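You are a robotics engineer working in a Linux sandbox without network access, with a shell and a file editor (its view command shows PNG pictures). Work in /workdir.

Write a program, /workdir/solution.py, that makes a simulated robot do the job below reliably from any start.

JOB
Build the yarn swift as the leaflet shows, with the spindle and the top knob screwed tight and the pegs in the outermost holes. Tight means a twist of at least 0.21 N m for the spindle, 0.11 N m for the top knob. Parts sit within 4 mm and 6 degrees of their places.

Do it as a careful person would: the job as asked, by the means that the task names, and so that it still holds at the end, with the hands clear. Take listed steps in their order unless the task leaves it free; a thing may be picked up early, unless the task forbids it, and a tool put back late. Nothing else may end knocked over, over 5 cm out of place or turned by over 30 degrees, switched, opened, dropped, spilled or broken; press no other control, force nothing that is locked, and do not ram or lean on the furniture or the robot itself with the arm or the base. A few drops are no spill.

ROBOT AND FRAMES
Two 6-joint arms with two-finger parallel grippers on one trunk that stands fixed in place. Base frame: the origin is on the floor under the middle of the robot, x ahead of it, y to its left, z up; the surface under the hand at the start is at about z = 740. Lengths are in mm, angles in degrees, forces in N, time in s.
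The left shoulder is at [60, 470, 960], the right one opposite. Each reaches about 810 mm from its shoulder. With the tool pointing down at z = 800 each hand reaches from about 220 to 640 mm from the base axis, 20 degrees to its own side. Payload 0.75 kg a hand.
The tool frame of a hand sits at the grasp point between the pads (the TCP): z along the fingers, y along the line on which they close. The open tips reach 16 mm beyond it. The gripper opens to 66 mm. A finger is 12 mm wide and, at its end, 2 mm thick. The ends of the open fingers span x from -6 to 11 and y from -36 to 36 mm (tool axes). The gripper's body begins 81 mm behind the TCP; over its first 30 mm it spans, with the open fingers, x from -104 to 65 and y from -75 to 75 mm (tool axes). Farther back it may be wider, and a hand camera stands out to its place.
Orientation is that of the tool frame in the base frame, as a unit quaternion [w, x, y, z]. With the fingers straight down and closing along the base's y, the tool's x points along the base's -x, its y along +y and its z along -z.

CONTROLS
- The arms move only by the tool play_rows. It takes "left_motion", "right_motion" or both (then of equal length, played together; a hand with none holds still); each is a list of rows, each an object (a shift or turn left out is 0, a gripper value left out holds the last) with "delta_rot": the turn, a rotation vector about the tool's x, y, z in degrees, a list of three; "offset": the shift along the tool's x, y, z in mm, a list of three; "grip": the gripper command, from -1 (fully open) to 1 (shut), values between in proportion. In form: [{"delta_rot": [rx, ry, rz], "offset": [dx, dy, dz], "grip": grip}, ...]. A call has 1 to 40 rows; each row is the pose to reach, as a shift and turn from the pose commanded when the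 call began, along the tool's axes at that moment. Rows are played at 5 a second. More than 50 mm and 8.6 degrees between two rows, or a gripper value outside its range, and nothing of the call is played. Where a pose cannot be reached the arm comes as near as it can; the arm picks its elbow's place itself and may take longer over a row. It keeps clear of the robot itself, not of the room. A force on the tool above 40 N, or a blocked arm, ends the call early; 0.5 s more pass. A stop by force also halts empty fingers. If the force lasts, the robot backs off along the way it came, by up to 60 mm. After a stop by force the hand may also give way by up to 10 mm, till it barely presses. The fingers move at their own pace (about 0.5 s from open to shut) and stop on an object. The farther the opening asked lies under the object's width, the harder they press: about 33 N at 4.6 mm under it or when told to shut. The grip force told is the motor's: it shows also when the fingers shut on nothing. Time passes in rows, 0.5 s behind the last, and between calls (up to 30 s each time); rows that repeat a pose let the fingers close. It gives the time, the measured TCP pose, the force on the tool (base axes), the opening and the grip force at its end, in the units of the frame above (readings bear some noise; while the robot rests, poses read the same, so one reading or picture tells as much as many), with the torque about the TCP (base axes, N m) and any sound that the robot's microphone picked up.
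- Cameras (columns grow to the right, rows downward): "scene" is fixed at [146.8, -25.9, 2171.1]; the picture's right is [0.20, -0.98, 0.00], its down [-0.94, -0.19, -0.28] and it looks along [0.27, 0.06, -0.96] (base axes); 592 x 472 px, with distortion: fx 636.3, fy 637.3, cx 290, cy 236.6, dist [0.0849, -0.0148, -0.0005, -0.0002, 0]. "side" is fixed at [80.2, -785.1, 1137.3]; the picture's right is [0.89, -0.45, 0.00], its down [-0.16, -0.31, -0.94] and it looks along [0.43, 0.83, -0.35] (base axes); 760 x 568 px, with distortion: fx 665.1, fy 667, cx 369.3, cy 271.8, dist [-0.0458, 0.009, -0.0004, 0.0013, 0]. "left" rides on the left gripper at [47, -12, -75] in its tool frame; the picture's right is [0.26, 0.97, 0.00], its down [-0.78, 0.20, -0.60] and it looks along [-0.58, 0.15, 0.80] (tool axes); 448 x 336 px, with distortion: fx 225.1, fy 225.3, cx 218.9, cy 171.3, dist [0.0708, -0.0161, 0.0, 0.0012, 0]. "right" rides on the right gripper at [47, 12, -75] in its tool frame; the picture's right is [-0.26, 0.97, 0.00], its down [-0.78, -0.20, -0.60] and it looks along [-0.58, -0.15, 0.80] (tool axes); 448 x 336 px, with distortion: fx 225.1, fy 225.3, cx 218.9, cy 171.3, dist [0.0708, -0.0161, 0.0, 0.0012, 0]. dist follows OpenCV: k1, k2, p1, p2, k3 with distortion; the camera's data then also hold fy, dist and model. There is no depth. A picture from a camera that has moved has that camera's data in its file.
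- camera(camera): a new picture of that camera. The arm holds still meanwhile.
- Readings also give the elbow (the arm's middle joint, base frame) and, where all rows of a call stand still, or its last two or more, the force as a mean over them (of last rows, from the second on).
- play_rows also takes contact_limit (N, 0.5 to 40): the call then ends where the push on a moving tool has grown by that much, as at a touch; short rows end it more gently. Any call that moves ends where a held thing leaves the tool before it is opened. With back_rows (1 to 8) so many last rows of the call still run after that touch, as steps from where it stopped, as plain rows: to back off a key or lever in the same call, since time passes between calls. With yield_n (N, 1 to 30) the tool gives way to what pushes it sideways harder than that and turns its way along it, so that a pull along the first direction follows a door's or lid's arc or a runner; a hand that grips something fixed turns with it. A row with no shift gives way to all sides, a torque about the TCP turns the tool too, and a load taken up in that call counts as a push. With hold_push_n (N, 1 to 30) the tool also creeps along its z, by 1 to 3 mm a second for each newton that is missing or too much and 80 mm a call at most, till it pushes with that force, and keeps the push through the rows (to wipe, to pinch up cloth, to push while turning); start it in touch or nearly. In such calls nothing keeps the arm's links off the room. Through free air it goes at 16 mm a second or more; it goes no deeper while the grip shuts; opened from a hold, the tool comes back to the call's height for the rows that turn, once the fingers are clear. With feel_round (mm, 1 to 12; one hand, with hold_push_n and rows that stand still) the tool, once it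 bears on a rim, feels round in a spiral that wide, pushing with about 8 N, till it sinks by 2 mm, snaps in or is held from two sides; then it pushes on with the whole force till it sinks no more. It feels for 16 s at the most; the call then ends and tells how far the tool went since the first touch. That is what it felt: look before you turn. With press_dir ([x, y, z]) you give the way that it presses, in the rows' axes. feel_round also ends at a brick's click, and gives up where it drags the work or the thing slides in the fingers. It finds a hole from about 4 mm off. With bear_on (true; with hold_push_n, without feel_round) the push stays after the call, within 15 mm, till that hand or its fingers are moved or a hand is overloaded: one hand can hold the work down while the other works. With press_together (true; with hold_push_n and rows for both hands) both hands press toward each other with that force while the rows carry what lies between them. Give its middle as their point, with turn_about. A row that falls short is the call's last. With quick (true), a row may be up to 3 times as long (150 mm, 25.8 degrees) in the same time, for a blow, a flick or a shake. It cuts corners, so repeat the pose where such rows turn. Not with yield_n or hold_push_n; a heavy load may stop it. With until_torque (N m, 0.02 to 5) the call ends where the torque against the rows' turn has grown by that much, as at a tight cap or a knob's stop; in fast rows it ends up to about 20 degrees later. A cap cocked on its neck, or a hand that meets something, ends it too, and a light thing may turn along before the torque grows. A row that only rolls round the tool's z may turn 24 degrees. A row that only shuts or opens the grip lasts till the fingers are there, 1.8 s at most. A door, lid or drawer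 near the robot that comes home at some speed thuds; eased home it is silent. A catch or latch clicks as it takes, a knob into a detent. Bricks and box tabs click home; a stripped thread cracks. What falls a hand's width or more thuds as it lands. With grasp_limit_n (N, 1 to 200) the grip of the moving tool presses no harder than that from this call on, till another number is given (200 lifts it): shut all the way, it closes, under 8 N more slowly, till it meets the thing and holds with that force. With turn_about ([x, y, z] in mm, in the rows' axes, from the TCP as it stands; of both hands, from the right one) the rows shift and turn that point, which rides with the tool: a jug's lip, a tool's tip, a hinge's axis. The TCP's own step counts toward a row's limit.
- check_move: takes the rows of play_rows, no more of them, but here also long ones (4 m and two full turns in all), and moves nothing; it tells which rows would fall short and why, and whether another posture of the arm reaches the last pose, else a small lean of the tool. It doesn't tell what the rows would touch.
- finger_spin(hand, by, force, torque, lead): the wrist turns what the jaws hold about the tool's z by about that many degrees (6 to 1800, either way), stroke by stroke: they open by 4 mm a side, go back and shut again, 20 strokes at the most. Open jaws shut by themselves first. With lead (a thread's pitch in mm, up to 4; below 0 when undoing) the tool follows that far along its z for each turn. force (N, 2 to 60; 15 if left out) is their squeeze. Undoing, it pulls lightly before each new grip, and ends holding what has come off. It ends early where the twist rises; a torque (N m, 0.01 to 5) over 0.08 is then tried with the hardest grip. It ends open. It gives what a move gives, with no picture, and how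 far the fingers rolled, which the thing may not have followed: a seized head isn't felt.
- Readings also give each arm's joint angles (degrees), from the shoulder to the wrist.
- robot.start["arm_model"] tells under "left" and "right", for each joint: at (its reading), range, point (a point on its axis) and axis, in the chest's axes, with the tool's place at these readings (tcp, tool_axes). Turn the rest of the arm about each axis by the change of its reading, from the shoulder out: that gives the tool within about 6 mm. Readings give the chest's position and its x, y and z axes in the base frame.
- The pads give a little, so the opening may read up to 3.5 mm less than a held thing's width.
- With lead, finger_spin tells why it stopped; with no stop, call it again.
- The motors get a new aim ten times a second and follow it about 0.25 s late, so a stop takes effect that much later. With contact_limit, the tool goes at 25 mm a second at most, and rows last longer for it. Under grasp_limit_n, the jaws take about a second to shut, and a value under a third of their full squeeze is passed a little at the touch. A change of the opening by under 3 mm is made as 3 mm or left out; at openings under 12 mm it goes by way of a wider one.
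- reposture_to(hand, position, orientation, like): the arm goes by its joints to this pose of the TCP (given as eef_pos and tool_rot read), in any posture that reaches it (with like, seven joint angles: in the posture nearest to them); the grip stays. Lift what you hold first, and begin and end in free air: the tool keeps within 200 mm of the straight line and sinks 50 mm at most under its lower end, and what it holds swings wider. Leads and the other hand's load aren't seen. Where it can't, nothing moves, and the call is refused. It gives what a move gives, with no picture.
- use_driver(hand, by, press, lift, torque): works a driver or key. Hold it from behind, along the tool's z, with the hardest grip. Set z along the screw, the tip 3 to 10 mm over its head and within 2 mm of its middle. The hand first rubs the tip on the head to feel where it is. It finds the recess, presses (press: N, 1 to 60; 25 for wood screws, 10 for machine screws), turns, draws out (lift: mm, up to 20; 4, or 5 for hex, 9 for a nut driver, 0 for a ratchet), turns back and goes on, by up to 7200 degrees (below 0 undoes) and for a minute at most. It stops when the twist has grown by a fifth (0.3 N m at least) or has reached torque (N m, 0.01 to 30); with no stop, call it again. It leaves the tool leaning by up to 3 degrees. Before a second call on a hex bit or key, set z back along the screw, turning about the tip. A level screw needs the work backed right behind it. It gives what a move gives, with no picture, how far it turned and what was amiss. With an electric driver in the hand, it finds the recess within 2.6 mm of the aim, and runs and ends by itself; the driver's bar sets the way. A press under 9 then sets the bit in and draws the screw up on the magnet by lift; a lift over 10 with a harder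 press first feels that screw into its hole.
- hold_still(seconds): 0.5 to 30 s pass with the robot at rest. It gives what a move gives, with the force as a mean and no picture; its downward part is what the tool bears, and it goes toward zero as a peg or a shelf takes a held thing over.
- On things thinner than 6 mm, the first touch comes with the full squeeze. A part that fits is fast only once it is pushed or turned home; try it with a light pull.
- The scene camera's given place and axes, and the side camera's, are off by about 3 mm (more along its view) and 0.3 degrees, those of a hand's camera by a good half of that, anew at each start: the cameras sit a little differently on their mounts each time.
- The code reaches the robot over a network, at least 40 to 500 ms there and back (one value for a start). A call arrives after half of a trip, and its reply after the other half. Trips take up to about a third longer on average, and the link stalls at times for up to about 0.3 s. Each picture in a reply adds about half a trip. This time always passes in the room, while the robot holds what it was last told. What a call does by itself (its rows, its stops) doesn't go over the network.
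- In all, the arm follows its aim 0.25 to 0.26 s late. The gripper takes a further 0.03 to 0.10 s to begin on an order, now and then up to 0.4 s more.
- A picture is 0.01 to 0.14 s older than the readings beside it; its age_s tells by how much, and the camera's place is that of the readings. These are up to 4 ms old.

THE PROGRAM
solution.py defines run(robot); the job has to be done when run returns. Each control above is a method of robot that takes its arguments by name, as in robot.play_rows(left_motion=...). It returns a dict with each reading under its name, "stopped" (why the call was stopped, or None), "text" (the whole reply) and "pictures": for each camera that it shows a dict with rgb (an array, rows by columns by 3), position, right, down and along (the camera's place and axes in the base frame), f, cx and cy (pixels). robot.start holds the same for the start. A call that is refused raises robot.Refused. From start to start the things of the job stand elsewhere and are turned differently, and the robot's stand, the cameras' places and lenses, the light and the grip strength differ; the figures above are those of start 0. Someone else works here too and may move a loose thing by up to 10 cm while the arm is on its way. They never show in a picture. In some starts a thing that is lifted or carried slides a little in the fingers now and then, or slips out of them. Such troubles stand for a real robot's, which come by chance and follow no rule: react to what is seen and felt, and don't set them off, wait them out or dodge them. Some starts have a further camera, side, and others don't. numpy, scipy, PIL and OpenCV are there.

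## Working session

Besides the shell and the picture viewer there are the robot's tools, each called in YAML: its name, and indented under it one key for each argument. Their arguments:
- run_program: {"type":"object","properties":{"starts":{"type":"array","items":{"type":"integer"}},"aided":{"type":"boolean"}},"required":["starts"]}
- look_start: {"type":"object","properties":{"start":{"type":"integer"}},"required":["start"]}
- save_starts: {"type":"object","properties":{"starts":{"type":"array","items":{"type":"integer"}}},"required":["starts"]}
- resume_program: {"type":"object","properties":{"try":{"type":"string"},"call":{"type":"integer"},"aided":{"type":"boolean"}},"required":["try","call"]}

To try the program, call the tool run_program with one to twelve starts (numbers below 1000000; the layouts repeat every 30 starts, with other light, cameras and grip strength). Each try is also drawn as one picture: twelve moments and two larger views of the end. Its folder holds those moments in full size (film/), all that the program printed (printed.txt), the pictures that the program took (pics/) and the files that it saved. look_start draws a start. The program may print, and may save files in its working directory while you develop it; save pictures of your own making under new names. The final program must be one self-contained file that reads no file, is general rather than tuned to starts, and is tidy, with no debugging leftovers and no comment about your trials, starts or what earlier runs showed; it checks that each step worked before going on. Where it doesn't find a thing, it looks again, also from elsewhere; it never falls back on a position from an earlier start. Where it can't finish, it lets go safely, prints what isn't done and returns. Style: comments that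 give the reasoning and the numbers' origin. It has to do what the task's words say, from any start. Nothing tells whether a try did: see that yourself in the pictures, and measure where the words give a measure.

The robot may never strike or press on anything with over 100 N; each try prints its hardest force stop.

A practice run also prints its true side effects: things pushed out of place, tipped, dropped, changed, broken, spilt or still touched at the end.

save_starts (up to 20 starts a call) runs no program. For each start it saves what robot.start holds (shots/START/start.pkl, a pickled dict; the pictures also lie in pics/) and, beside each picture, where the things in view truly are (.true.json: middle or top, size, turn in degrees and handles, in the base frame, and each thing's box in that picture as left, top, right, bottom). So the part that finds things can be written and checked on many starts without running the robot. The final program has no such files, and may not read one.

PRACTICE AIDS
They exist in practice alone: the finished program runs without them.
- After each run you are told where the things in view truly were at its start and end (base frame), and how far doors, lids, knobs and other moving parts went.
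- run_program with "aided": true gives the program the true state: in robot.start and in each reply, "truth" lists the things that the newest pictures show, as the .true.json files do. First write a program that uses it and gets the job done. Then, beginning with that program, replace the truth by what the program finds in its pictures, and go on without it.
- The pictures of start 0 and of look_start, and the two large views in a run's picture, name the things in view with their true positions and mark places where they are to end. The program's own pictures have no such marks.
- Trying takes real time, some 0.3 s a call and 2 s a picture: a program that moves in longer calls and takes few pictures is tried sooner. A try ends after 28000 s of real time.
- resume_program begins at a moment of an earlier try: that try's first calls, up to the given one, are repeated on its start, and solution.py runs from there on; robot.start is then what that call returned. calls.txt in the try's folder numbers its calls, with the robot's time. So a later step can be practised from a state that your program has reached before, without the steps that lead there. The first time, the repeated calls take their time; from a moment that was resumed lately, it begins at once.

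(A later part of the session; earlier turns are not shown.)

```bash
cd /workdir && cat src/e_cell.py src/f_survey.py
```

```text
# ---------------------------------------------------------------- looking and moving

STILL = np.eye(4)
DECK_ITEMS = [(solid, STILL) for solid in DECK]


def tool_pose(place, yaw, lean=0.0):
    """The tool with its camera toward `yaw` + 180, its fingers leaning toward `yaw`."""
    return pose(place, rot(UP * yaw) @ rot([0, 180 - lean, 0]))


def grip_for(opening):
    return float(np.clip(1 - 2 * opening / FULL_OPENING, -1, 1))


class Cell:
    """The robot, its cameras and the things on the table."""

    def __init__(self, robot):
        self.robot, self.belief = robot, Belief()
        self.arms = [Arm(self.belief, robot.start, side) for side in ("left", "right")]
        self.left, self.right = self.arms
        self.cameras = {name: Frame(self.belief, None, camera_pose(picture), [3.5] * 3 + [0.3] * 3)
                        for name, picture in robot.start["pictures"].items() if name in ("scene", "side")}
        self.things, self.leaflets, self.clutter = [], [], []
        self.tried = collections.Counter()     # how often each part has been reached for with each hand and grip

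    def other(self, arm):
        return self.right if arm is self.left else self.left

    def call(self, control, **arguments):
        try:
            reply = getattr(self.robot, control)(**arguments)
        except self.robot.Refused as refusal:
            raise Trouble("a call was refused: %s" % refusal)
        if control != "camera":
            for arm in self.arms:
                arm.read(reply)
        return reply

    def known(self):
        return [thing for thing in self.things if thing.known]

    def view(self, name):
        picture = self.call("camera", camera=name)["pictures"][name]
        if name in self.cameras:
            return View(picture, self.cameras[name])
        arm = self.left if name == "left" else self.right
        # The camera's place, with its mount averaged over all pictures, is a steadier reading of the tool's.
        arm.pictures += 1
        arm.mount = between(arm.mount, inverse(arm.chain(arm.joints)[0]) @ camera_pose(picture), 1 / arm.pictures)
        arm.joints = arm.solve(camera_pose(picture) @ inverse(arm.mount))
        arm.tool.attach(arm, arm.pose, [0.3] * 3 + [0.1] * 3)
        return View(picture, arm.camera)

    def screens(self, view):
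        """What can hide a part in a picture."""
        items = DECK_ITEMS + self.leaflets
        for arm in self.arms:
            items += arm.finger_items(arm.tool.pose, arm.opening) if view.camera is arm.camera else arm.items()
        return items

    def play(self, arm, commands, grip=None, **options):
        """Play commanded poses as rows, with more between them where a step is too long; returns the last reply."""
        poses = []
        for last, T in zip([arm.command] + commands, commands):
            mm, degrees = apart(last, T)
            count = int(max(mm / 48, degrees / 8.4)) + 1
            poses += [between(last, T, i / count) for i in range(1, count)] + [T]
        for i in range(0, len(poses), 40):
            steps = [inverse(arm.command) @ T for T in poses[i:i + 40]]
            rows = [{"offset": D[:3, 3].tolist(), "delta_rot": rotvec(D[:3, :3]).tolist()} for D in steps]
            if grip is not None:
                rows[0]["grip"] = grip
            reply = self.call("play_rows", **{arm.side + "_motion": rows}, **options)
            arm.command = poses[i:i + 40][-1]
            if reply["stopped"]:
                arm.resync()
                break
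        return reply

    def follow(self, arm, path, grip=None, free=True, **options):
        """Move along joint readings, one to a row; a move through free air teaches the joints' lag."""
        commands, way = arm.commands(path)
        travel = np.abs(path[-1] - arm.joints)[:5].max()
        reply = self.play(arm, commands, grip, **options)
        if free and not reply["stopped"]:
            arm.learn_lag(way, travel)
        return reply

    def standing(self, ignore=()):
        """All solids that no hand holds, the robot's arms apart."""
        things = [thing for thing in self.known() if thing not in ignore and all(thing is not a.held for a in self.arms)]
        return DECK_ITEMS + self.leaflets + self.clutter + [item for thing in things for item in thing.items()]

    def room(self, arm, q, opening, load, obstacles, limit, table=True):
        """The clearance of the hand, forearm and load (solids posed in the tool's frame) at joint readings q."""
        T = arm.chain(q + arm.state[:6])[0]
        moving = Bodies(arm.hand_items(T, opening) + arm.link_items(q)[1:] + [(s, T @ at) for s, at in load])
        return moving.gap(obstacles, min(limit, moving.low[:, 2].min() - TABLE_Z) if table else limit)

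    def route(self, arm, goal, opening):
        """Joint readings, one to a row, to `goal`: straight in the joints, else by way of raised poses."""
        obstacles, load, margin = Bodies(self.standing() + self.other(arm).items()), arm.load(), 30
        ends = [max(1.0, self.room(arm, q, opening, load, obstacles, margin)) for q in (arm.joints, goal)]
        best = (-np.inf, None)
        for height in (0, 60, 130, 200, 270):
            corners = [arm.joints] + [arm.lifted(q, TABLE_Z + 100 + height) for q in (arm.joints, goal) if height] + [goal]
            path = arm.rows(corners, 0.6 if load else 1.0)
            places = np.array([arm.chain(q)[0][:3, 3] for q in [arm.joints] + path])
            # Near its ends a path may come as close to things as the ends themselves do.
            need = np.min([0.7 * end + 0.15 * np.linalg.norm(places[1:] - place, axis=1)
                           for end, place in zip(ends, places[[0, -1]])], 0).clip(0, margin)
            worst = min(self.room(arm, q, opening, load, obstacles, margin) / n for q, n in zip(path, need))
            if worst >= 1:
                return path
            best = max(best, (worst, path), key=first)
        if best[0] < 0.4:
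            raise Trouble("no clear way for the %s hand" % arm.side)
        return best[1]

    def travel(self, arm, T, opening=None):
        goal = arm.reach(T)
        if goal is None:
            raise Trouble("a pose is out of the %s hand's reach" % arm.side)
        path = self.route(arm, goal, max(arm.opening, opening or 0))
        arm.parked = False
        self.expect_free(self.follow(arm, path, grip_for(opening) if opening else None))

    def expect_free(self, reply):
        if reply["stopped"]:
            raise Trouble("a move was stopped: %s" % reply["stopped"])

    def line(self, arm, T, step):
        """Joint readings that take the tool straight to T, `step` mm to a row."""
        start = arm.pose
        mm, degrees = apart(start, T)
        count = int(max(mm / step, degrees / 5)) + 1
        path = [arm.reach(between(start, T, (i + 1) / count)) for i in range(count)]
        if any(q is None for q in path):
            raise Trouble("a line leaves the %s hand's reach" % arm.side)
        return path

    def glide(self, arm, T, step=15, within=None, free=True):
        """Move straight to T and, if asked, correct what friction has left till it is `within` so many mm."""
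        for _ in range(4):
            self.expect_free(self.follow(arm, self.line(arm, T, step), free=free))
            mm, degrees = apart(arm.pose, T)
            if within is None or max(mm, degrees) < within:
                break

    def withdraw(self, arm, T):
        """Move straight toward T for as far as the arm reaches."""
        aims = (between(arm.pose, T, share) for share in (1, 0.8, 0.6, 0.4, 0.2))
        self.glide(arm, next((aim for aim in aims if arm.reach(aim, -2) is not None), T), 10)

    def press(self, arm, force):
        """Bear straight down with a force; with none, the joints are left slack within their friction."""
        self.expect_free(self.follow(arm, [arm.pressing(arm.joints, force)], free=False))

    def park(self, arm):
        """Draw the arm in beside its shoulder, out of the cameras' and the other arm's way."""
        if not arm.parked:
            outward = np.sign(arm.shoulder[1])
            self.travel(arm, tool_pose(arm.shoulder + [210, outward * 170, 110], outward * 39))
            arm.parked = True


# ---------------------------------------------------------------- finding the parts

def resting(kind, turn):
    """A shape turned by a rotation vector and set down with its middle over the origin."""
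    corners = np.vstack([solid.corners for solid in SHAPES[kind]]) @ rot(turn).T
    return pose(-(corners.min(0) + corners.max(0) * [1, 1, 0]) / [2, 2, 1], rot(turn))


# How each kind may rest, the usual way first, and after how many degrees of yaw it looks the same again.
ATTITUDES = {kind: [(STILL, 180)] for kind in BARS + ("peg block",)}
ATTITUDES.update({"spindle block": [(STILL, 90)], "washer": [(STILL, 1)],
                  "knob": [(STILL, 1), (resting("knob", [0, 90, 0]), 360), (resting("knob", [0, 180, 0]), 1)],
                  "spacer": [(STILL, 1), (resting("spacer", [0, 90, 0]), 180)],
                  "spindle": [(resting("spindle", [0, 90, 0]), 360)], "peg": [(resting("peg", [0, 88, 0]), 360)]})
# Views from a hand high over the table: the arm's swing toward the middle, the distance out, the hand's
# turn and its lean. They differ enough to tell the arm's errors apart.
OUTLOOKS = ((35, 300, 0, 0), (50, 380, 55, 0), (60, 450, -65, 0), (40, 470, 130, 10),
            (20, 350, 45, -15), (65, 340, -20, 15), (45, 400, 0, -20))


def support(things):
    """The share of some things' outlines that the last fit found; a few points alone prove nothing."""
    return sum(thing.seen for thing in things) / max(8, sum(thing.expected for thing in things))


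class Table(Cell):
    """The cell with its parts, and the ways to find them."""

    def __init__(self, robot):
        super().__init__(robot)
        # Large things come first: what is found hides its place from the later searches.
        kinds = ("peg block", "spindle block", "light arm", "dark arm", "foot bar", "base bar",
                 "spindle", "washer", "washer", "spacer", "knob", "peg", "peg", "peg", "peg")
        self.things = [Thing(self.belief, kind) for kind in kinds]
        self.part = {thing.kind: thing for thing in self.things}
        self.washers, self.pegs = ([t for t in self.things if t.kind == kind] for kind in ("washer", "peg"))
        self.base, self.dark = self.part["base bar"], self.part["dark arm"]
        self.low = self.high = None

    def family(self, thing):
        """A thing and all that is set on it."""
        return [thing] + [kin for t in self.things if t.parent is thing for kin in self.family(t)]

    def hidden(self, view, but=()):
        return self.screens(view) + [item for thing in self.known() if thing not in but for item in thing.items()]

    def measure_table(self, view):
        """The extent of the green top, as far as the picture shows it."""
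        plan = Plan(view, (100, -1000), (1200, 1000), self.screens(view), 5)
        green, seen = plan.layer(is_green(view.colour) * view.chance([TABLE], [WHITE, BLACK]), 0)
        # Its edges run along the base's axes: a row or column of the plan is on it if a sixth of it is green.
        rows, columns = (np.nonzero(green.sum(axis) > seen.sum(axis) / 6 + 3)[0] for axis in (1, 0))
        if not len(rows) or not len(columns):
            raise Trouble("the table is not seen")
        self.low, self.high = plan.cells[rows[0], columns[0]], plan.cells[rows[-1], columns[-1]]

    def find_leaflets(self, view):
        """A leaflet is a large white patch; the long side of it that faces the robot is its lower edge."""
        self.leaflets = []
        plan = Plan(view, self.low, self.high, self.hidden(view), 3)
        for patch in plan.patches(view.chance([WHITE, LIGHT], [TABLE]), 110 ** 2, 5):
            corners = cv2.approxPolyDP(cv2.convexHull(patch), 8, True)[:, 0].astype(float)
            sides = [sorted(side, key=lambda p: p[1]) for side in zip(corners, np.roll(corners, 1, 0))]
            sides = [(a, b) for a, b in sides if b[1] - a[1] > max(60, 2 * abs(b[0] - a[0]))]
            if sides:
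                a, b = min(sides, key=lambda side: side[0][0] + side[1][0] - 0.5 * norm(side[1] - side[0]))
                wedge = Solid([(x, y, z) for x, z in LEAFLET for y in (-12, norm(b - a) + 12)], WHITE, False)
                self.leaflets.append((wedge, pose([*a, TABLE_Z]) @ spin(heading(b - a) - 90)))

    def find_clutter(self, view):
        """Whatever else is on the table. One picture tells no height: anything but a small ring counts as tall."""
        plan, self.clutter = Plan(view, self.low + 8, self.high - 8, self.hidden(view), 3), []
        for patch in plan.patches(view.chance([DARK, LIGHT, WHITE, BRASS, BLUE], [TABLE, BLACK]), 22 ** 2):
            size = cv2.minAreaRect(patch)[1]
            if min(size) > 15:
                height = 190 if max(size) > 52 else 20
                corners = [(x, y, TABLE_Z + z) for x, y in cv2.boxPoints(cv2.minAreaRect(patch)) for z in (0, height)]
                self.clutter.append((Solid(corners, TABLE, False), STILL))

    def suppose(self, thing, T):
        """Take a thing, with all that is set on it, to rest at T within 10 mm. The pegs come in their block."""
        thing.lay(T, 10)
        if thing.kind == "peg block":
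            for peg, x in zip(self.pegs, BLOCK_PEGS):
                if peg.parent is thing:
                    peg.attach(thing, T @ pose([x, 0, 8]), [0.4, 0.4, 0.1, 0.5, 0.5, 0])
        for kin in self.family(thing):
            kin.known = True

    def find(self, view, thing, attitudes, low=-np.inf, high=np.inf):
        """Search a picture for a thing, by its colour and then its edges, wherever no known thing is."""
        low, high = np.maximum(low, self.low), np.minimum(high, self.high)
        screens = self.hidden(view, self.family(thing))
        plan = Plan(view, low, high, screens, 4.0 if thing.reach > 90 else 2.0)
        best, saved, notes = (0.22, None), self.belief.save(), []
        for rest, period in attitudes:
            # From above, an upright knob's head hides its boss.
            for score, T in plan.search(thing.solids[thing.kind == "knob" and rest is STILL:], rest, period, 3):
                if score > best[0]:
                    self.suppose(thing, T)
                    self.belief.fit(view, self.family(thing), screens, (6, 4, 3, 3))
                    best = max(best, (score * thing.support, self.belief.save()), key=first)
                    notes.append((round(float(score), 2), round(float(thing.support), 2), thing.place[:2].round()))  # DEV
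                    self.belief.restore(saved)
        LOG("find", thing.kind, bool(best[1]), notes)
        if best[1]:
            self.belief.restore(best[1])
        return thing.known

    def shown(self, view):
        """The known things of which a picture may show something."""
        camera = inverse(view.camera.pose)
        corner = math.atan(norm(view.size / 2 / view.focal)) + 0.1

        def in_view(thing):
            mid = apply(camera, thing.centre)
            return norm(mid) < thing.reach or math.acos(mid[2] / norm(mid)) < corner + math.asin(thing.reach / norm(mid))

        return [thing for thing in self.known() if in_view(thing)]

    def explain(self, view, groups, guesses=(), search=0, enough=0.6):
        """Fit a picture so that it shows each group of things; returns the least support, or 0 with nothing changed.

        The fit starts from the belief and then from each guess (frames and their states) till it shows
        `enough` of every group's outline. With `search`, the first group may be so many pixels off.
        """
        screens, saved, best = self.screens(view), self.belief.save(), (-np.inf, 0, None)
        for guess in [{}, *guesses]:
            for frame, state in guess.items():
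                frame.state = state
            things = list(dict.fromkeys(self.shown(view) + sum(groups, [])))
            self.belief.fit(view, things, screens, (7, 5, 3, 3), groups[0], search)
            least = min(map(support, groups))
            # A lone bar's long edges fit anywhere along it.
            if any(len(group) == 1 and group[0].kind in BARS and group[0].blank for group in groups):
                least = 0
            LOG("explain", [(g[0].kind, round(sum(t.seen for t in g)), round(sum(t.expected for t in g)), "blank" * int(g[0].blank)) for g in groups])
            # A guess has to do clearly better than the belief.
            evidence = sum(thing.seen - 0.3 * thing.expected for group in groups for thing in group) - 5 * bool(guess)
            best = max(best, (evidence, least * (least > 0.4), self.belief.save()), key=first)
            self.belief.restore(saved)
            if best[1] >= enough:
                break
        self.belief.restore(best[2] if best[1] else saved)
        SHOW(view, things, screens)
        return best[1]

    def outlooks(self, arm):
        """Pictures of the table from a hand, one after another."""
        inward = -np.sign(arm.shoulder[1])
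        self.park(self.other(arm))
        for swing, out, turn, lean in OUTLOOKS:
            place = arm.shoulder + bearing(inward * swing) * out + UP * 50
            self.travel(arm, tool_pose(place, inward * (swing + turn), lean), FULL_OPENING)
            yield self.view(arm.side)

    def calibrate(self, arm):
        """Learn an arm's errors from its camera's pictures of the things that the scene camera has placed."""
        good = 0
        for view in self.outlooks(arm):
            things, screens, saved = self.shown(view), self.screens(view), self.belief.save()
            # Six degrees of error are 24 px, and a roll moves the picture's corners as much again.
            for roll in (0, -4, 4) if good == 0 else (0,):
                arm.state[5] += roll
                self.belief.fit(view, things, screens, (14, 10, 7, 5, 3, 3), things, 36 if good < 2 else 16)
                LOG("calibrate", arm.side, roll, round(sum(t.seen for t in things)), round(sum(t.expected for t in things)), arm.state[:9])
                if sum(thing.seen for thing in things) > 40 and support(things) > 0.55:
                    good += 1
                    break
                self.belief.restore(saved)
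            SHOW(view, things, screens)
            if good == 4:
                break
        if good < 2:
            raise Trouble("the %s hand's camera does not show the parts as expected" % arm.side)

    def overview(self):
        for arm in self.arms:
            self.park(arm)
        return self.view("scene")

    def survey(self):
        view = self.overview()
        self.measure_table(view)
        for peg in self.pegs:
            peg.parent = self.part["peg block"]
        for thing in self.things:
            if thing.kind == "spindle":
                self.find_leaflets(view)       # before the small parts, which its figures could pass for
            if not thing.known and not thing.parent:
                self.find(view, thing, ATTITUDES[thing.kind][:1])
        self.find_clutter(view)
        SHOW(view, self.known(), self.screens(view))
        for arm in (self.right, self.left):
            self.calibrate(arm)

    def lose(self, thing):
        """A thing is not where it was thought to be."""
        thing.attach(None, thing.pose, np.zeros(6))
        thing.seated = thing.seated and len(self.family(thing)) > 1
        thing.tight = False
        for kin in self.family(thing):
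            kin.known = False

    def upper_cross(self):
        """The bars that show best where the swift's axis is, the lower of them first."""
        return [t for t in self.family(self.dark if self.dark.seated else self.base) if t.kind in BARS]

    def turned(self, frame, most, step):
        """Guesses in which a frame is turned about its own axis, the smallest turns first."""
        return [{frame: frame.state @ spin(sign * a)} for a in range(step, most + 1, step) for sign in (1, -1)]

    def find_swift(self, view):
        """Follow the swift, which may have been pushed by up to 100 mm (50 px) and whose arms turn freely."""
        cross = self.upper_cross()
        self.base.doubt([60, 60, 0, 0, 0, 5])
        cross[0].doubt([0, 0, 0, 0, 0, 5])
        if not self.explain(view, [cross], self.turned(cross[0], 90, 6), 54):
            raise Trouble("the swift is not seen")
        if cross[0] is not self.base:
            feet = [self.base, self.part["foot bar"]]
            self.explain(view, [feet, cross], [{self.base: self.base.state @ spin(a), self.dark: spin(-a) @ self.dark.state}
                                               for a in sorted(range(-42, 43, 6), key=abs)])

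    def find_near(self, view, thing, distance):
        place, span = thing.centre[:2], thing.reach + distance
        on_table = (place + span > self.low + 20).all() and (place - span < self.high - 20).all()
        return on_table and self.find(view, thing, ATTITUDES[thing.kind], place - span, place + span)

    def refind(self, view, thing):
        """Search near where a thing last was, then everywhere."""
        return self.find_near(view, thing, 130) or self.find(view, thing, ATTITUDES[thing.kind])

    def review(self):
        """Check everything against a picture from above, and find again what has been moved or dropped."""
        view = self.overview()
        saved, built = self.belief.save(), self.part["foot bar"].seated
        for thing in self.known():
            if not thing.parent:
                thing.doubt([1.5, 1.5, 0, 0, 0, 0.5])
        self.belief.fit(view, self.known(), self.screens(view), (3, 3, 3))
        SHOW(view, self.known(), self.screens(view))
        LOG("review", [(t.kind, round(t.seen), round(t.expected)) for t in self.known() if t.support < 0.6])
        doubtful = [thing for thing in self.known() if thing.expected > 4 and thing.support < 0.5]
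        self.belief.restore(saved)             # the same picture again and again would only feign certainty
        for thing in doubtful:
            if not thing.parent and not (thing is self.base and built):
                self.lose(thing)
        if built and set(doubtful) & set(self.upper_cross()):
            self.find_swift(view)
        for thing in self.things:
            if not thing.known and not thing.parent:
                self.refind(view, thing)
        self.find_clutter(view)

    def seek(self, thing):
        """Look from elsewhere for a thing that the scene camera does not show."""
        sides = (self.view(name) for name in self.cameras if name != "scene")
        for view in itertools.chain(sides, *map(self.outlooks, self.arms)):
            self.belief.fit(view, self.shown(view), self.screens(view), (7, 5, 3, 3))
            if self.refind(view, thing):
                return
        raise Trouble("the %s is nowhere to be seen" % thing.kind)
```

```bash
cd /workdir && cat src/g_grips.py src/h_hands.py
```

```text
# ---------------------------------------------------------------- choosing grips

# Where each kind is gripped, the best way first: the point (x, z) on which the pads centre, the width there
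# and the height of the underside there. Held off its middle, a bar pivots in the jaws under a push of 5 N;
# but the foot bar has to be, or the fingers would meet the base bar before the notches do.
BITES = {"base bar": [(0, 7, 44, 0), (-38, 13, 44, 0)], "foot bar": [(-38, 13, 44, 0), (-48, 13, 44, 0)],
         "dark arm": [(0, 5.5, 34, 0), (-30, 10, 34, 0), (-42, 10, 34, 0)],
         "light arm": [(0, 14, 34, 8.5), (-33, 10, 34, 0), (-43, 10, 34, 0)],
         "spindle": [(0, 30, 29.5, 0), (0, 56, 7.7, 0)], "spacer": [(0, 11, 26, 0)], "washer": [(0, 4.5, 32, 0)],
         "knob": [(0, 18, 29.5, 0)], "peg": [(0, 109, 19, 0)]}
PAD_X, TIP_Z, TIP_HALF = 3.3, 16.0, 5.0        # the pad's middle line, the tip and half its width, tool axes
LEANS = (0, 12, -12, 24, -24, 34, -34, 45, -45, 52, -52)
MOST_LEAN = 57
GAZE = np.array([-0.59, 0, 0.8])       # the way that a hand camera looks, tool axes
BITE = np.array([PAD_X, 0, 8])         # about where a held part pivots
ROLL = 16                              # with more, the upper finger would miss a bar's edge
RELAY = 2.5                            # what a change of grip on the table costs; a 40 degree lean costs 1
FLOOR_CELL = 5.0

# The tool's pose in the part's frame, the part's width, the opening on the way in, and the grip's own cost.
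# A rough grip serves only from one place on the table to another.
Grip = collections.namedtuple("Grip", "tool width opening cost rough")


def backed(T, distance):
    return T @ pose([0, 0, -distance])


def lean(T):
    return 180 - tilt(T)


@functools.lru_cache(None)
def grips(kind):
    """The grips on a part. A round part may stand or lie, so it has them at every pitch.

    Far out or beside the robot's deck the jaws can't close level: a bar then has grips that are rolled
    about its length, and a lying round part shallow ones, with which the lower tip clears the table.
    """
    height = max(solid.corners[:, 2].max() for solid in SHAPES[kind])
    radius = np.inf if kind in BARS else max(solid.corners[:, 0].max() for solid in SHAPES[kind])
    pitches = LEANS if kind in BARS else sorted({wrap(a + turn) for a in LEANS for turn in (0, 90, 180, 270)})
    part, result = Bodies([(solid, STILL) for solid in SHAPES[kind]]), []
    for (x, z, width, under), pitch in itertools.product(BITES[kind], pitches):
        sin, cos = abs(math.sin(math.radians(pitch))), abs(math.cos(math.radians(pitch)))
        # The tips pass the bite by up to 9 mm, but stay 2 mm off any face that the part may rest on.
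        faces = [(z - under if abs(pitch) < 90 else height - z, cos, sin), (radius, sin, cos)]
        depth = min([9] + [(far - 2 - TIP_HALF * across) / along for far, along, across in faces if along > 0.5])
        ways = [(0, depth, 13, 0.8 * ((x, z) != BITES[kind][0][:2]))]
        if x and abs(pitch) < 40:
            drop = (width / 2 + 7) * math.sin(math.radians(ROLL)) - 1
            ways += [(roll, min(depth, (z - 2 - TIP_HALF * sin) / cos) - drop / cos, 10, 1.2) for roll in (ROLL, -ROLL)]
        elif kind in ("spindle", "peg") and sin > 0.7:
            ways += [(0, 3, 10, 0.8)]
        # On the thin washer, a leaning tip's lowest corner has to come up to the washer's middle.
        ahead = TIP_HALF * math.sin(math.radians(pitch)) * (kind == "washer")
        for roll, depth, spare, cost in ways:
            # The knob is turned as it is held, so it goes on the wrist's axis rather than the pad's middle.
            T = (pose([x + ahead, 0, z], rot([roll, 0, 0])) @ tool_pose([0, 0, 0], 0, pitch)
                 @ pose([0 if kind == "knob" and pitch == 0 else -PAD_X, 0, depth - TIP_Z]))
            hand = [(s, T @ pose([0, side * width / 2, 0])) for side in FINGERS for s in FINGERS[side]]
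            if (depth + abs(ahead) > -0.5 and Bodies([(solid, T) for solid in HAND_BODY]).gap(part, 5) >= 5
                    and (width > 10 or Bodies(hand).gap(Bodies([(SHAPES[kind][1], STILL)]), 2) >= 2)):
                rough = bool(roll or (x and kind in ("dark arm", "light arm")))
                result.append(Grip(T, width, width + spare, cost, rough))
    return result


def alike(thing, at):
    """Poses in which a part looks as it does at `at`; in the first two, the jaws of its grips close level."""
    if thing.kind in BARS:
        turns = (0, 180)
    elif abs(at[2, 2]) > 0.7:
        turns = sorted(range(0, 360, 15), key=lambda turn: turn % 180)
    else:
        turns = [heading(at[2]) + roll + half for roll in (0, 12, -12, 24, -24, 36, -36) for half in (0, 180)]
    return [at @ spin(turn) for turn in turns]


def matched(thing, at, model):
    """The pose, of those in which a part looks as it does at `at`, that is turned most like `model`."""
    M = at[:3, :3].T @ model[:3, :3]
    turn = heading([M[0, 0] + M[1, 1], M[1, 0] - M[0, 1]])
    return at @ spin(180 * round(turn / 180) if thing.kind in BARS else turn)


class Stance:
    """A part at one pose, and what it costs each hand to hold it there in each grip.

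    The hand has to be able to `rise` from it; a `fine` stance, on the swift, asks for a better grip.
    """

    def __init__(self, cell, thing, at, rise=40, fine=False, most_lean=MOST_LEAN, besides=()):
        self.cell, self.thing, self.at, self.rise = cell, thing, at, rise
        self.copies, self.rated, self.care = alike(thing, at), {}, 3 if fine else 1
        self.obstacles = Bodies(cell.standing([thing]) + list(besides))
        # The least lean gives a lower bound of the cost, which spares most of the work.
        tools = {i: min((T @ grip.tool for T in self.copies[:2]), key=lean) for i, grip in enumerate(grips(thing.kind))
                 if not (fine and grip.rough)}
        self.bounds = {(arm, i): self.slant(T) + grips(thing.kind)[i].cost / 2
                       for i, T in tools.items() for arm in cell.arms if lean(T) < most_lean}

    def slant(self, T):
        """The cost of a tool's lean; it is more where the hand camera then looks flat along the table."""
        gaze = math.degrees(math.acos(-T[2, :3] @ GAZE))
        return self.care * ((lean(T) / 40) ** 2 + (max(0, gaze - 62) / 25) ** 2)

    def grip(self, key):
        return grips(self.thing.kind)[key[1]]

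    def hold(self, key):
        """The cost of a hand and grip (infinite if it won't do), and the part's pose as it is then turned."""
        if key not in self.rated:
            arm, grip = key[0], self.grip(key)
            solved = [(arm.solve(T @ grip.tool), T) for T in self.copies if lean(T @ grip.tool) < MOST_LEAN]
            solved = [((abs(q[3]) + abs(q[5])) / 400 + self.slant(T @ grip.tool) + grip.cost / 2, T)
                      for q, T in solved if q is not None]
            best = (np.inf, None)
            for cost, T in sorted(solved, key=first):
                if cost < best[0]:
                    best = min(best, (cost + self.strain(arm, T @ grip.tool, grip.opening), T), key=first)
            # What has gone wrong once is less readily tried the same way again.
            self.rated[key] = (best[0] + 0.2 * self.cell.tried[self.thing, arm, id(grip)], best[1])
        return self.rated[key]

    def strain(self, arm, T, opening):
        """More near the joints' limits and near other things, at T and on the ways in and out."""
        joints = [arm.solve(aim) for aim in (T, raised(T, self.rise), backed(T, 60))]
        if any(q is None for q in joints):
            return np.inf
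        joints = joints - arm.state[:6]
        spare, room = np.minimum(joints - JOINT_LOW, JOINT_HIGH - joints).min(), 12
        if spare < 0 or Bodies(arm.hand_items(T, opening)).low[:, 2].min() < TABLE_Z + 0.5:
            return np.inf
        for q in joints:
            room = self.cell.room(arm, q, opening, [], self.obstacles, room, False)
            if room < 1:
                return np.inf
        # A nearly stretched arm follows small moves badly.
        stretch = self.care * max(0, 1 - (joints[0, 2] - JOINT_LOW[2]) / 30) ** 2
        return stretch + 1.5 * max(0, 1 - spare / 15) ** 2 + 2 * (1 - room / 12) ** 2

    def link(self, other, limit=np.inf):
        """The cheapest hand and grip that take the part from here to another stance: its cost and key."""
        best = (limit, None)
        for bound, key in sorted(((b + other.bounds[k], k) for k, b in self.bounds.items() if k in other.bounds), key=first):
            if bound < best[0] and self.hold(key)[0] + other.bounds[key] < best[0]:
                best = min(best, (self.hold(key)[0] + other.hold(key)[0], key), key=first)
        return best if best[1] else (np.inf, None)

    def ease(self):
        """The cost of the best hold here."""
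        return self.link(self)[0] / 2

    def effort(self, other, limit=np.inf):
        """The cost of getting the part to another stance, directly or by setting it down once on the way."""
        direct = self.link(other, limit)[0]
        # A peg would have to be laid down, and could roll away.
        if min(direct, limit) < RELAY or (self.thing.kind == "peg" and self.thing.parent):
            return direct
        return min(direct, RELAY + self.ease() + other.ease())


class Floor:
    """A map of the table that tells how far each place is from the nearest of some solids or from its edge."""

    def __init__(self, table, items, edge=0):
        self.low = table.low - 300
        free = np.zeros(np.int32((table.high + 300 - self.low) / FLOOR_CELL), np.uint8)
        (x0, y0), (x1, y1) = (self.cells(corner) for corner in (table.low - edge, table.high + edge))
        free[x0:x1, y0:y1] = 1
        for solid, T in items:
            cv2.fillConvexPoly(free, cv2.convexHull(self.cells(apply(T, solid.corners))[:, ::-1].copy()), 0)
        self.distance = cv2.distanceTransform(free, cv2.DIST_L2, 5) * FLOOR_CELL

    def cells(self, points):
        return np.round((points[..., :2] - self.low) / FLOOR_CELL).astype(np.int32)

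    def room(self, places, outline):
        """For each place, the least distance of an outline's points when it is moved there."""
        i, j = np.moveaxis(self.cells(places[:, None, :2] + outline[:, :2]), -1, 0)
        return self.distance[i.clip(0, self.distance.shape[0] - 1), j.clip(0, self.distance.shape[1] - 1)].min(1)


def footprint(items):
    """Points 12 mm apart round the shadow of some solids."""
    hull = cv2.convexHull(np.vstack([apply(T, s.corners)[:, :2] for s, T in items]).astype(np.float32))[:, 0]
    return np.vstack([np.linspace(a, b, int(norm(b - a) / 12) + 1, endpoint=False) for a, b in zip(hull, np.roll(hull, 1, 0))])


# ---------------------------------------------------------------- taking up and setting down

class Hands(Table):
    """Taking parts up and setting them down."""
    reserved = []                          # the floor that the swift needs

    def spots(self, thing, near, besides):
        """Free resting poses for a part, the roomiest of those near a place first, and no two much alike."""
        floor = Floor(self, self.standing([thing]) + self.reserved + list(besides))
        places = np.array([(x, y, TABLE_Z) for x in np.arange(self.low[0], self.high[0], 15)
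                           for y in np.arange(self.low[1], self.high[1], 15)])
        rest, period = ATTITUDES[thing.kind][0]
        yaws = np.arange(0, period, 15 if thing.kind in BARS else 30)
        room = np.array([floor.room(places, footprint(thing.items(spin(yaw) @ rest))) for yaw in yaws])
        cost = (1 - np.minimum(room, 45) / 45) ** 2 + np.linalg.norm((places - near)[:, :2], axis=1) / 400
        cost[room < 15] = np.inf
        while cost.min() < np.inf:
            k, i = np.unravel_index(cost.argmin(), cost.shape)
            yield cost[k, i], pose(places[i]) @ spin(yaws[k]) @ rest
            cost[k, np.linalg.norm(places - places[i], axis=1) < 50] = np.inf

    def relay(self, start, goal, limit=np.inf, besides=()):
        """The best stance on the table by way of which a part gets to its goal, if it costs under `limit`."""
        best, near = (limit, None), (start.at[:3, 3] + goal.at[:3, 3]) / 2
        for n, (cost, at) in enumerate(self.spots(start.thing, near, besides)):
            if cost >= best[0] or n > (60 if best[1] or limit < np.inf else 400):
                break
            stance = Stance(self, start.thing, at, besides=besides)
            cost += goal.link(stance, best[0] - cost)[0]
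            if cost < best[0]:
                best = min(best, (cost + start.link(stance, best[0] - cost)[0], stance), key=first)
        return best[1]

    def sight(self, arm, thing):
        """Measure a resting part from where the hand is."""
        guesses = []
        if thing.parent:
            thing.root.doubt([2, 2, 0, 0, 0, 1])
        else:
            thing.lay(thing.pose, 5)
            if thing.kind in ("spindle", "peg"):       # from far, one end is easily taken for the other
                middle = apply(thing.pose, [0, 0, 29.6]) if thing.kind == "spindle" else thing.centre
                guesses = [{thing: nudge(thing.pose, np.r_[0, 0, 0, UP * 180], middle)}]
        before = thing.centre
        view = self.view(arm.side)
        if self.explain(view, [[thing]], guesses, 16, 0.75) < 0.55:
            if not thing.seated:
                with_block = thing.parent is self.part["peg block"] and thing.parent.support < 0.5
                self.lose(thing.parent if with_block else thing)
                if not with_block:             # it may have toppled, which a picture from far does not show well
                    self.find_near(view, thing, 25)
            raise Trouble("the %s is not as it was" % thing.kind)
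        LOG("sight", thing.kind, thing.centre - before)

    def tell_apart(self):
        """From far the spacer and the knob are both black discs: see which of them fits one in a close picture."""
        spacer, knob = self.part["spacer"], self.part["knob"]
        stance = min((Stance(self, thing, thing.pose) for thing in (spacer, knob)), key=Stance.ease)
        key = stance.link(stance)[1]
        if not key:
            raise Trouble("no hand reaches the spacer or the knob")
        self.park(self.other(key[0]))
        self.travel(key[0], backed(stance.hold(key)[1] @ stance.grip(key).tool, 50), FULL_OPENING)
        view, saved = self.view(key[0].side), self.belief.save()
        far = (knob if stance.thing is spacer else spacer).pose
        # The spacer's smooth rim and its bore are the stricter test: on the knob, under half of them fit.
        for here, there in ((spacer, knob), (knob, spacer)):
            here.lay(stance.at, 5)
            there.lay(far, 5)
            if self.explain(view, [[here]], search=16) > 0.62:
                return
            self.belief.restore(saved)
        self.tried[stance.thing, key[0], id(stance.grip(key))] += 3
        raise Trouble("the spacer and the knob are not told apart")

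    def set_jaws(self, arm, opening):
        self.expect_free(self.call("play_rows", **{arm.side + "_motion": [{"grip": grip_for(opening)}]}))

    def between_jaws(self, arm):
        """Whether the opening fits the grip: the pads give by up to 3.5 mm, and a bar held aslant is wider."""
        return -4.5 < arm.opening - arm.grip.width < (7 if arm.grip.rough else 2)

    def shut_on(self, arm, thing, grip):
        arm.grip = grip
        self.set_jaws(arm, 0)
        LOG("shut", thing.kind, arm.opening, grip.width)
        if not self.between_jaws(arm):
            raise Trouble("the %s is not between the jaws" % thing.kind)

    def clasp(self, arm, thing, grip):
        """Shut the jaws on a part, which centres it and, unless it jams aslant, squares it with the pads."""
        self.shut_on(arm, thing, grip)
        held = inverse(arm.pose) @ thing.pose
        if not grip.rough or arm.opening < grip.width + 1:
            across = held[:3, 1] if thing.kind in BARS else unit(np.cross(held[:3, 2], np.cross([0, 1, 0], held[:3, 2])))
            held = nudge(held, np.r_[0, 0, 0, np.degrees(np.cross(across, [0, np.sign(across[1]), 0]))], BITE)
            held[1, 3] = 0
        arm.origin = thing.parent, thing.state
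        arm.tool.attach(arm, arm.pose, np.zeros(6))
        thing.attach(arm.tool, arm.pose @ held, np.array([0.5, 0.5, 0.5, 1, 0.5, 1]) * (1 + 3 * grip.rough))
        arm.held, thing.seated = thing, False
        arm.lag_cov[1:3, 0, 0] += 0.3 ** 2
        # One picture tells no depth; but while the part still rests, its height is known and the rest follows.
        _, along, pivot = self.slips(arm)
        thing.loosen(1.5 * along, BITE)
        thing.loosen(pivot * (thing.reach > 30), BITE)
        self.explain(self.view(arm.side), [[thing]])
        LOG("clasp", apply(thing.state, thing.mid) - apply(held, thing.mid), rotvec(thing.state[:3, :3] @ held[:3, :3].T))

    def slips(self, arm):
        """The motions that the pads leave a held part, in the tool's axes: down, across that, and pivoting."""
        x, _, z = unit(-arm.pose[2, :3] * [1, 0, 1])
        return np.array([[x, 0, z, 0, 0, 0], [z, 0, -x, 0, 0, 0], [0, 0, 0, 0, 1, 0]])

    def check_load(self, arm, *groups, guesses=(), search=0):
        """Measure the held part and what it is to meet. Its weight may slide it down and pivot a long one."""
        thing = arm.held
        if not self.between_jaws(arm):
            raise Trouble("the %s has left the jaws" % thing.kind)
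        down, along, pivot = self.slips(arm)
        thing.doubt([0.2] * 6)
        thing.loosen(2 * down, BITE)
        thing.loosen(1.5 * pivot * (thing.reach > 30), BITE)
        slides = [5 * down, 10 * down, -5 * down] + [angle * pivot for angle in (7, -7, 14, -14, 22, -22)]
        slides += [mm * along for mm in (5, -5, 10, -10)]
        slides = [{thing: nudge(thing.state, slide, BITE)} for slide in slides]
        before = thing.state
        if not self.explain(self.view(arm.side), [*groups, [thing]], [*guesses, *slides], search):
            raise Trouble("the %s or its place is not seen as expected" % thing.kind)
        LOG("in hand", apply(thing.state, thing.mid) - apply(before, thing.mid), rotvec(thing.state[:3, :3] @ before[:3, :3].T))

    def reach_for(self, arm, thing, turned, grip):
        """Bring the open jaws round a part, looking twice on the way in."""
        def aim():
            T = matched(thing, thing.pose, turned)
            if apart(T, turned)[0] > 25 or apart(T, turned)[1] > 15:
                raise Trouble("the %s lies otherwise than was planned for" % thing.kind)
            return T @ grip.tool

        self.tried[thing, arm, id(grip)] += not thing.seated
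        self.park(self.other(arm))
        self.travel(arm, backed(aim(), 60), grip.opening)
        self.sight(arm, thing)
        self.glide(arm, backed(aim(), 25))
        self.sight(arm, thing)
        self.glide(arm, aim(), 8, 1.0)

    def pick(self, stance, key):
        arm, thing, turned = key[0], stance.thing, stance.hold(key)[1]
        self.reach_for(arm, thing, turned, stance.grip(key))
        thing.state = thing.state @ inverse(thing.pose) @ matched(thing, thing.pose, turned)
        self.clasp(arm, thing, stance.grip(key))
        self.glide(arm, raised(arm.pose, stance.rise), 10)
        self.check_load(arm)

    def carry(self, arm, T, height):
        """The tool's pose that has the held part `height` above T."""
        return raised(T, height) @ inverse(arm.held.state)

    def miss(self, arm, T):
        return (arm.pose @ arm.held.state)[:3, 3] - T[:3, 3]

    def release(self, arm, parent, T, sigma):
        thing = arm.held
        self.set_jaws(arm, arm.opening + 9)
        arm.held = None
        thing.attach(parent, T, sigma)
        self.withdraw(arm, backed(arm.pose, 45))

    def set_down(self, arm, goal, parent=None):
        thing = arm.held
        self.travel(arm, self.carry(arm, goal, 40))
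        with contextlib.suppress(Trouble):         # seen or not, it is safest on the table
            self.check_load(arm)
        self.glide(arm, self.carry(arm, goal, 6), 10, 1.5)
        self.glide(arm, self.carry(arm, goal, -2.5), 3, free=False)
        LOG("down", self.miss(arm, goal))
        self.release(arm, parent, goal, [2, 2, 0.05, 0.02, 0.02, 1.5])
        self.sight(arm, thing)

    def put_back(self, arm):
        """Set the held part down where it came from or, if the hand no longer reaches there as it holds it, elsewhere."""
        thing, (parent, state) = arm.held, arm.origin
        origin = parent.pose @ state if parent else state
        spots = itertools.islice(self.spots(thing, arm.place, ()), 200)
        for at in itertools.chain([origin], (at for _, at in spots)):
            stance = Stance(self, thing, at)
            tools = [(T @ inverse(thing.state), T) for T in stance.copies]
            cost, T = min(((stance.slant(tool) + stance.strain(arm, tool, arm.opening + 9), T) for tool, T in tools), key=first)
            if cost < np.inf:
                return self.set_down(arm, T, parent if at is origin else None)
        raise Trouble("there is nowhere to put the %s down" % thing.kind)

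    def resting_stance(self, thing):
        """A part where it is. One that is on the swift has to be lifted off the spindle."""
        on_swift = thing.parent and thing.root is self.base
        return Stance(self, thing, thing.pose, max(40, on_swift and TABLE_Z + ROD_TOP + 15 - thing.place[2] or 0))

    def shift(self, start, stance):
        key = start.link(stance)[1]
        LOG("shift", start.thing.kind, key[0].side, lean(start.hold(key)[1] @ start.grip(key).tool), start.grip(key)[1:], stance.at[:3, 3])
        self.pick(start, key)
        self.set_down(key[0], stance.hold(key)[1])

    def fetch(self, goal):
        """Get a part into a hand, in a grip that suits its goal; returns the arm and the goal as it is then turned."""
        thing = goal.thing
        for _ in range(3):
            start = self.resting_stance(thing)
            cost, key = start.link(goal)
            stance = self.relay(start, goal, cost - 1.5) if start.effort(goal) < cost else None
            LOG("fetch", thing.kind, cost, key and (key[0].side, lean(start.hold(key)[1] @ start.grip(key).tool), start.grip(key)[1:]))
            if stance:
                self.shift(start, stance)
            elif key:
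                self.pick(start, key)
                return key[0], goal.hold(key)[1]
            else:
                break
        raise Trouble("no hand can take the %s to its place" % thing.kind)
```

```bash
cd /workdir && cat src/i_fits.py
```

```text
# ---------------------------------------------------------------- fitting and screwing

# The fingers that hold the light arm by its middle meet the dark one when it has 8 mm to go. A peg is
# loose in its hole, and a push at the arm's end would tip the swift: it too is let go before its seat.
LAST_DROP = {"light arm": 9, "peg": 3}
PEG_DEPTH = 16
STROKE = 150                           # the wrist's turn to either side; its range is 175


class Fitter(Hands):
    """Putting parts into and onto one another."""

    def jolt(self, slide=1.5):
        """The swift has been touched: it may have slid on the table, and its arms may have turned."""
        self.base.doubt([slide, slide, 0, 0, 0, 2])
        for bar in (self.dark, self.part["light arm"]):
            if bar.seated:                 # the notches leave each arm 2.7 degrees of play on the other
                bar.doubt([0.3, 0.3, 0, 0.15, 0.15, 2])

    def watch(self, arm, thing):
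        """Measure a part that sits on the swift, and the swift."""
        cross = self.upper_cross()
        self.jolt()
        if not self.explain(self.view(arm.side), [cross, [thing]], self.turned(cross[0], 42, 7), 8):
            raise Trouble("the %s is not seen on the swift" % thing.kind)

    def align(self, arm):
        cross = self.upper_cross()
        self.check_load(arm, cross, guesses=self.turned(cross[0], 8, 4))

    def after_push(self, arm, parent, seat):
        """How far the held part is from its seat, measured anew: a push may shift it in the jaws and drag the swift."""
        for motion, size in zip(self.slips(arm), (1, 1, 3)):
            arm.held.loosen(size * motion, BITE)
        self.jolt(4)
        cross, along = self.upper_cross(), self.miss(arm, parent.pose @ seat) * [1, 1, 0]
        dragged = {self.base: pose(along) @ self.base.state}
        self.check_load(arm, cross, guesses=[dragged, *self.turned(cross[0], 12, 4)], search=14)
        LOG("pushed", self.miss(arm, parent.pose @ seat))
        return self.miss(arm, parent.pose @ seat)

    def insert(self, arm, parent, seat, entry):
        """Lower the held part onto its seat, which it first touches from `entry` mm above."""
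        thing = arm.held

        def lower(height, step, free=True):
            self.glide(arm, self.carry(arm, parent.pose @ seat, height), step, free=free)
            LOG("lower", height, self.miss(arm, parent.pose @ seat))
            return self.miss(arm, parent.pose @ seat)[2]

        self.travel(arm, self.carry(arm, parent.pose @ seat, entry + 28))
        self.align(arm)
        height = lower(entry + 12, 8)
        self.align(arm)
        # Only ever downward: a joint that reverses stands still within its friction for several mm.
        for hover in (7, 4, 2):
            height = lower(min(entry + hover, height - 1), 2)
        if thing.kind == "peg":
            # A push on an arm's end would tip the swift, so a peg is not felt in: it goes in or is lifted again.
            caught = lower(entry - 7, 2, False) > entry - 3 or lower(0, 2, False) > 6
            self.jolt()
            if caught or self.peg_depth(arm, parent, seat) < PEG_DEPTH / 2:
                thing.loosen(2 * self.slips(arm)[2], BITE)
                raise Trouble("the peg has caught on the rim of its hole")
            return
        # It may catch at its first touch and, on the rod, at the shoulder 10 mm below the tip. Each stage
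        # asks for 7 mm more than that, which presses a part that has caught with some 3 N.
        end = LAST_DROP.get(thing.kind, 0)
        for stage in sorted({max(end - 3, entry - 7), max(end - 3, entry - 17), end - 3}, reverse=True):
            for feel in (True, True, False):
                height = lower(min(stage, height), 2 if stage > entry - 20 else 5, False)
                if height < max(stage + 4, end + min(3, entry / 2)):
                    break
                if feel:
                    self.play(arm, [arm.command] * 3, hold_push_n=8, feel_round=4, press_dir=(-arm.pose[2, :3]).tolist())
                    arm.resync()
                    LOG("felt", self.miss(arm, parent.pose @ seat))
                *aside, height = self.after_push(arm, parent, seat)
                if not feel or norm(aside) > 4:
                    raise Trouble("the %s does not go into its place" % thing.kind)
        *aside, height = self.after_push(arm, parent, seat)
        if norm(aside) > 3 or height > end + 4:
            raise Trouble("the %s has missed its place" % thing.kind)

    def peg_depth(self, arm, bar, seat):
        """How deep the held peg is in its hole. One that has missed presses the arm's end down, by 4 degrees."""
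        view, saved = self.view(arm.side), self.belief.save()
        bar.doubt([0, 0, 0, 2, 2, 0])
        dipped = {bar: bar.state @ pose(axes=rot([0, 4 * np.sign(seat[0, 3]), 0]))}
        seen = self.explain(view, [self.upper_cross()], [dipped], enough=1)
        depth = PEG_DEPTH - self.miss(arm, bar.pose @ seat)[2]
        LOG("peg depth", seen, depth)
        self.belief.restore(saved)
        return depth if seen else 0

    def draw_off(self, arm):
        """Lift the held part straight up till it is clear of the swift."""
        rise = TABLE_Z + ROD_TOP + 15 - Bodies(arm.held.items()).low[:, 2].min()
        if rise > 5 and norm((arm.held.place - self.base.place)[:2]) < 230:
            self.withdraw(arm, raised(arm.pose, rise))

    def mount(self, goal, parent, entry):
        """Fetch a part, put it on its seat, let go and see that it sits there."""
        thing = goal.thing
        before = parent.pose
        arm, turned = self.fetch(goal)
        seat = inverse(before) @ raised(turned, -LAST_DROP.get(thing.kind, 0))
        for tries_left in (2, 1, 0):
            try:
                self.insert(arm, parent, seat, entry)
                break
            except Trouble as trouble:
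                LOG("RETRY", trouble)
                if not tries_left or not self.between_jaws(arm):
                    raise
                self.draw_off(arm)
        if thing.kind == "knob":               # it only perches on the rod till its thread has taken
            self.stroke(arm, 3)
        self.press(arm, 0)
        thing.seat = seat
        self.release(arm, parent, parent.pose @ seat, np.zeros(6))
        if not self.sits(arm, thing):
            raise Trouble("the %s does not sit in its place" % thing.kind)

    def sits(self, arm, thing):
        """Look at a part that was let go on its seat: it sits if it is within the job's 4 mm and 6 degrees."""
        thing.forget([0.5, 0.5, 3, 1.5, 1.5, 2 if thing.kind in BARS else 0])
        self.watch(arm, thing)
        off = inverse(thing.seat) @ thing.state
        LOG("seated", thing.kind, off[:3, 3], rotvec(off[:3, :3]))
        # A screw may be farther down its thread; till it is tight, the spindle leans by up to 7 degrees.
        shift = np.r_[off[:2, 3], max(0, off[2, 3])]
        thing.seated = norm(shift) < 4 and tilt(off) < (9 if thing.kind in ("spindle", "knob") else 6)
        return thing.seated

    def recheck(self, thing):
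        """Whether a part that was let go on the swift sits there after all, as seen from up to three places."""
        arm = min(self.arms, key=lambda a: norm((thing.place - a.shoulder)[:2]))
        self.park(self.other(arm))
        top = np.r_[thing.place[:2], max(TABLE_Z + ROD_TOP, Bodies(thing.items()).high[:, 2].max())]
        for turn in (0, 70, -70):
            aims = (backed(tool_pose(top, heading(top - arm.shoulder) + turn, lean), 45) for lean in (0, 15, 30))
            with contextlib.suppress(Trouble, StopIteration):
                self.travel(arm, next(aim for aim in aims if arm.reach(aim) is not None), FULL_OPENING)
                return self.sits(arm, thing)
        self.lose(thing)
        raise Trouble("the %s is not on the swift" % thing.kind)

    def swing(self, angle):
        """Turn the swift's arms, holding the upper one beside the spindle."""
        bar = self.upper_cross()[-1]
        stance, options = Stance(self, bar, bar.pose, most_lean=30), []
        steps = np.linspace(0, angle, int(abs(angle) / 4) + 2)
        for (key, cost), T in itertools.product(stance.bounds.items(), stance.copies):
            arm, grip = key[0], stance.grip(key)
            path = [arm.reach(backed(T @ spin(a) @ grip.tool, back), 2)
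                    for a in np.linspace(0, angle, 10) for back in (0, 45)]
            level = abs(grip.tool[2, 1]) < 0.01
            if level and all(q is not None for q in path) and np.abs(np.diff(path, axis=0)).max() < 60:
                options.append((cost + stance.strain(arm, T @ grip.tool, grip.opening), arm, T, grip))
        cost, arm, turned, grip = min(options, key=first, default=(np.inf,) * 4)
        if cost == np.inf:
            raise Trouble("no hand can turn the swift's arms")
        self.reach_for(arm, bar, turned, grip)
        self.shut_on(arm, bar, grip)
        start, tool = bar.pose, inverse(bar.pose) @ arm.pose
        path = [arm.reach(start @ spin(a) @ tool) for a in steps[1:]]
        path = list(itertools.takewhile(lambda q: q is not None, path))
        reply = self.follow(arm, path or [arm.joints], free=False)
        self.dark.state = self.dark.state @ spin(heading((inverse(start) @ arm.pose @ inverse(tool))[:, 0]))
        self.expect_free(reply)
        self.set_jaws(arm, grip.opening)
        self.withdraw(arm, backed(arm.pose, 45))
        self.watch(arm, bar)

    def over_axis(self, arm, thing, height, wrist):
        """Joint readings with the wrist's axis on an upright part's, `height` above its grip."""
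        place = apply(thing.pose, [0, 0, BITES[thing.kind][0][1]]) + UP * (height + TIP_Z - 8)
        q = arm.reach(tool_pose(place, heading(place - arm.shoulder)))
        if q is None:
            raise Trouble("the %s hand does not reach over the %s" % (arm.side, thing.kind))
        return np.r_[q[:5], wrist]

    def twist(self, arm, reply):
        """The clockwise torque on what the hand holds: the reading less the wrist's friction, as read in a free roll."""
        return -np.dot(reply[arm.side + "_torque"], arm.pose[:3, 2]) - 0.09

    def stroke(self, arm, push):
        """Bear down and roll the wrist clockwise to its end; true if the thread stops it sooner or grows stiff."""
        q = arm.pressing(arm.joints, push)
        self.press(arm, push)
        angles = np.linspace(q[5], arm.sense * STROKE, int(abs(arm.sense * STROKE - q[5]) / 8) + 2)[1:]
        reply = self.follow(arm, [np.r_[q[:5], a] for a in angles], free=False, until_torque=0.12)
        LOG("rolled", arm.joints[5], self.twist(arm, reply), reply[arm.side + "_contact_force"])
        if reply["stopped"] and "torque" not in reply["stopped"]:
            self.expect_free(reply)
        return bool(reply["stopped"]) or self.twist(arm, reply) > 0.12

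    def tighten(self, arm, torque, push):
        """Turn on in steps of 1.5 degrees (0.05 N m on a seated thread); true once the thread bears a torque.

        The readings scatter by 0.04 N m: two in a row must be well over it or, where the jaws begin to
        slip, most of the last six just over it.
        """
        q, readings = arm.pressing(arm.joints, push), []
        while abs(q[5]) < JOINT_HIGH[5] and len(readings) < 24:
            q[5] += arm.sense * 1.5
            reply = self.follow(arm, [q] * 5, free=False)
            self.expect_free(reply)
            readings.append(self.twist(arm, reply))
            LOG("tighten", readings[-1], arm.joints[5], q[5], arm.opening, reply[arm.side + "_contact_force"])
            if len(readings) > 1 and min(readings[-2:]) > torque + 0.07:
                return True
        return len(readings) > 5 and np.median(readings[-6:]) > torque + 0.02

    def follow_screw(self, arm, thing):
        """Measure how far down its thread a part is. It counts as seated only while it is seen."""
        thing.doubt([0, 0, 1.5, 0.5, 0.5, 0])
        thing.seated = False
        self.watch(arm, thing)
        thing.seated = True

    def screw(self, thing, seat, torque, push):
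        """Run a part down its thread to a height over the base and tighten it, a stroke of the wrist at a time.

        The hand bears down as it turns, so that the table's friction holds the swift against the twist.
        """
        arm = min(self.arms, key=lambda a: norm((thing.place - a.shoulder)[:2]))
        start, opening = -arm.sense * STROKE, BITES[thing.kind][0][2] + 11
        self.park(self.other(arm))
        # The spindle's rod stands 76 mm above its grip.
        self.travel(arm, arm.truth(self.over_axis(arm, thing, 100 if thing.kind == "spindle" else 45, start))[0], opening)
        for height in (30,) + (0,) * 16:
            self.follow_screw(arm, thing)
            aim = arm.truth(self.over_axis(arm, thing, height, start))[0]
            LOG("stroke", thing.state[2, 3], tilt(thing.state), aim[:3, 3] - arm.place, self.base.place, heading(self.base.pose[:, 0]))
            if apart(aim, arm.pose)[0] > 1.5:
                self.glide(arm, aim, 8, None if height else 1.2)
            if height:
                continue
            self.shut_on(arm, thing, Grip(None, BITES[thing.kind][0][2], opening, 0, False))
            snug = self.stroke(arm, push / 2)
            tight = snug and self.tighten(arm, torque, push)
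            self.press(arm, 0)
            self.set_jaws(arm, opening)
            if tight:
                self.follow_screw(arm, thing)
                LOG("tight at", thing.state[2, 3])
                if thing.state[2, 3] > seat + 2:
                    raise Trouble("the %s binds before its seat" % thing.kind)
                thing.tight = True
                return self.withdraw(arm, raised(arm.pose, 100 if thing.kind == "spindle" else 45))
            self.expect_free(self.follow(arm, arm.rows([arm.joints, self.over_axis(arm, thing, 0, start)], 1.0)))
        raise Trouble("the %s does not come tight" % thing.kind)
```

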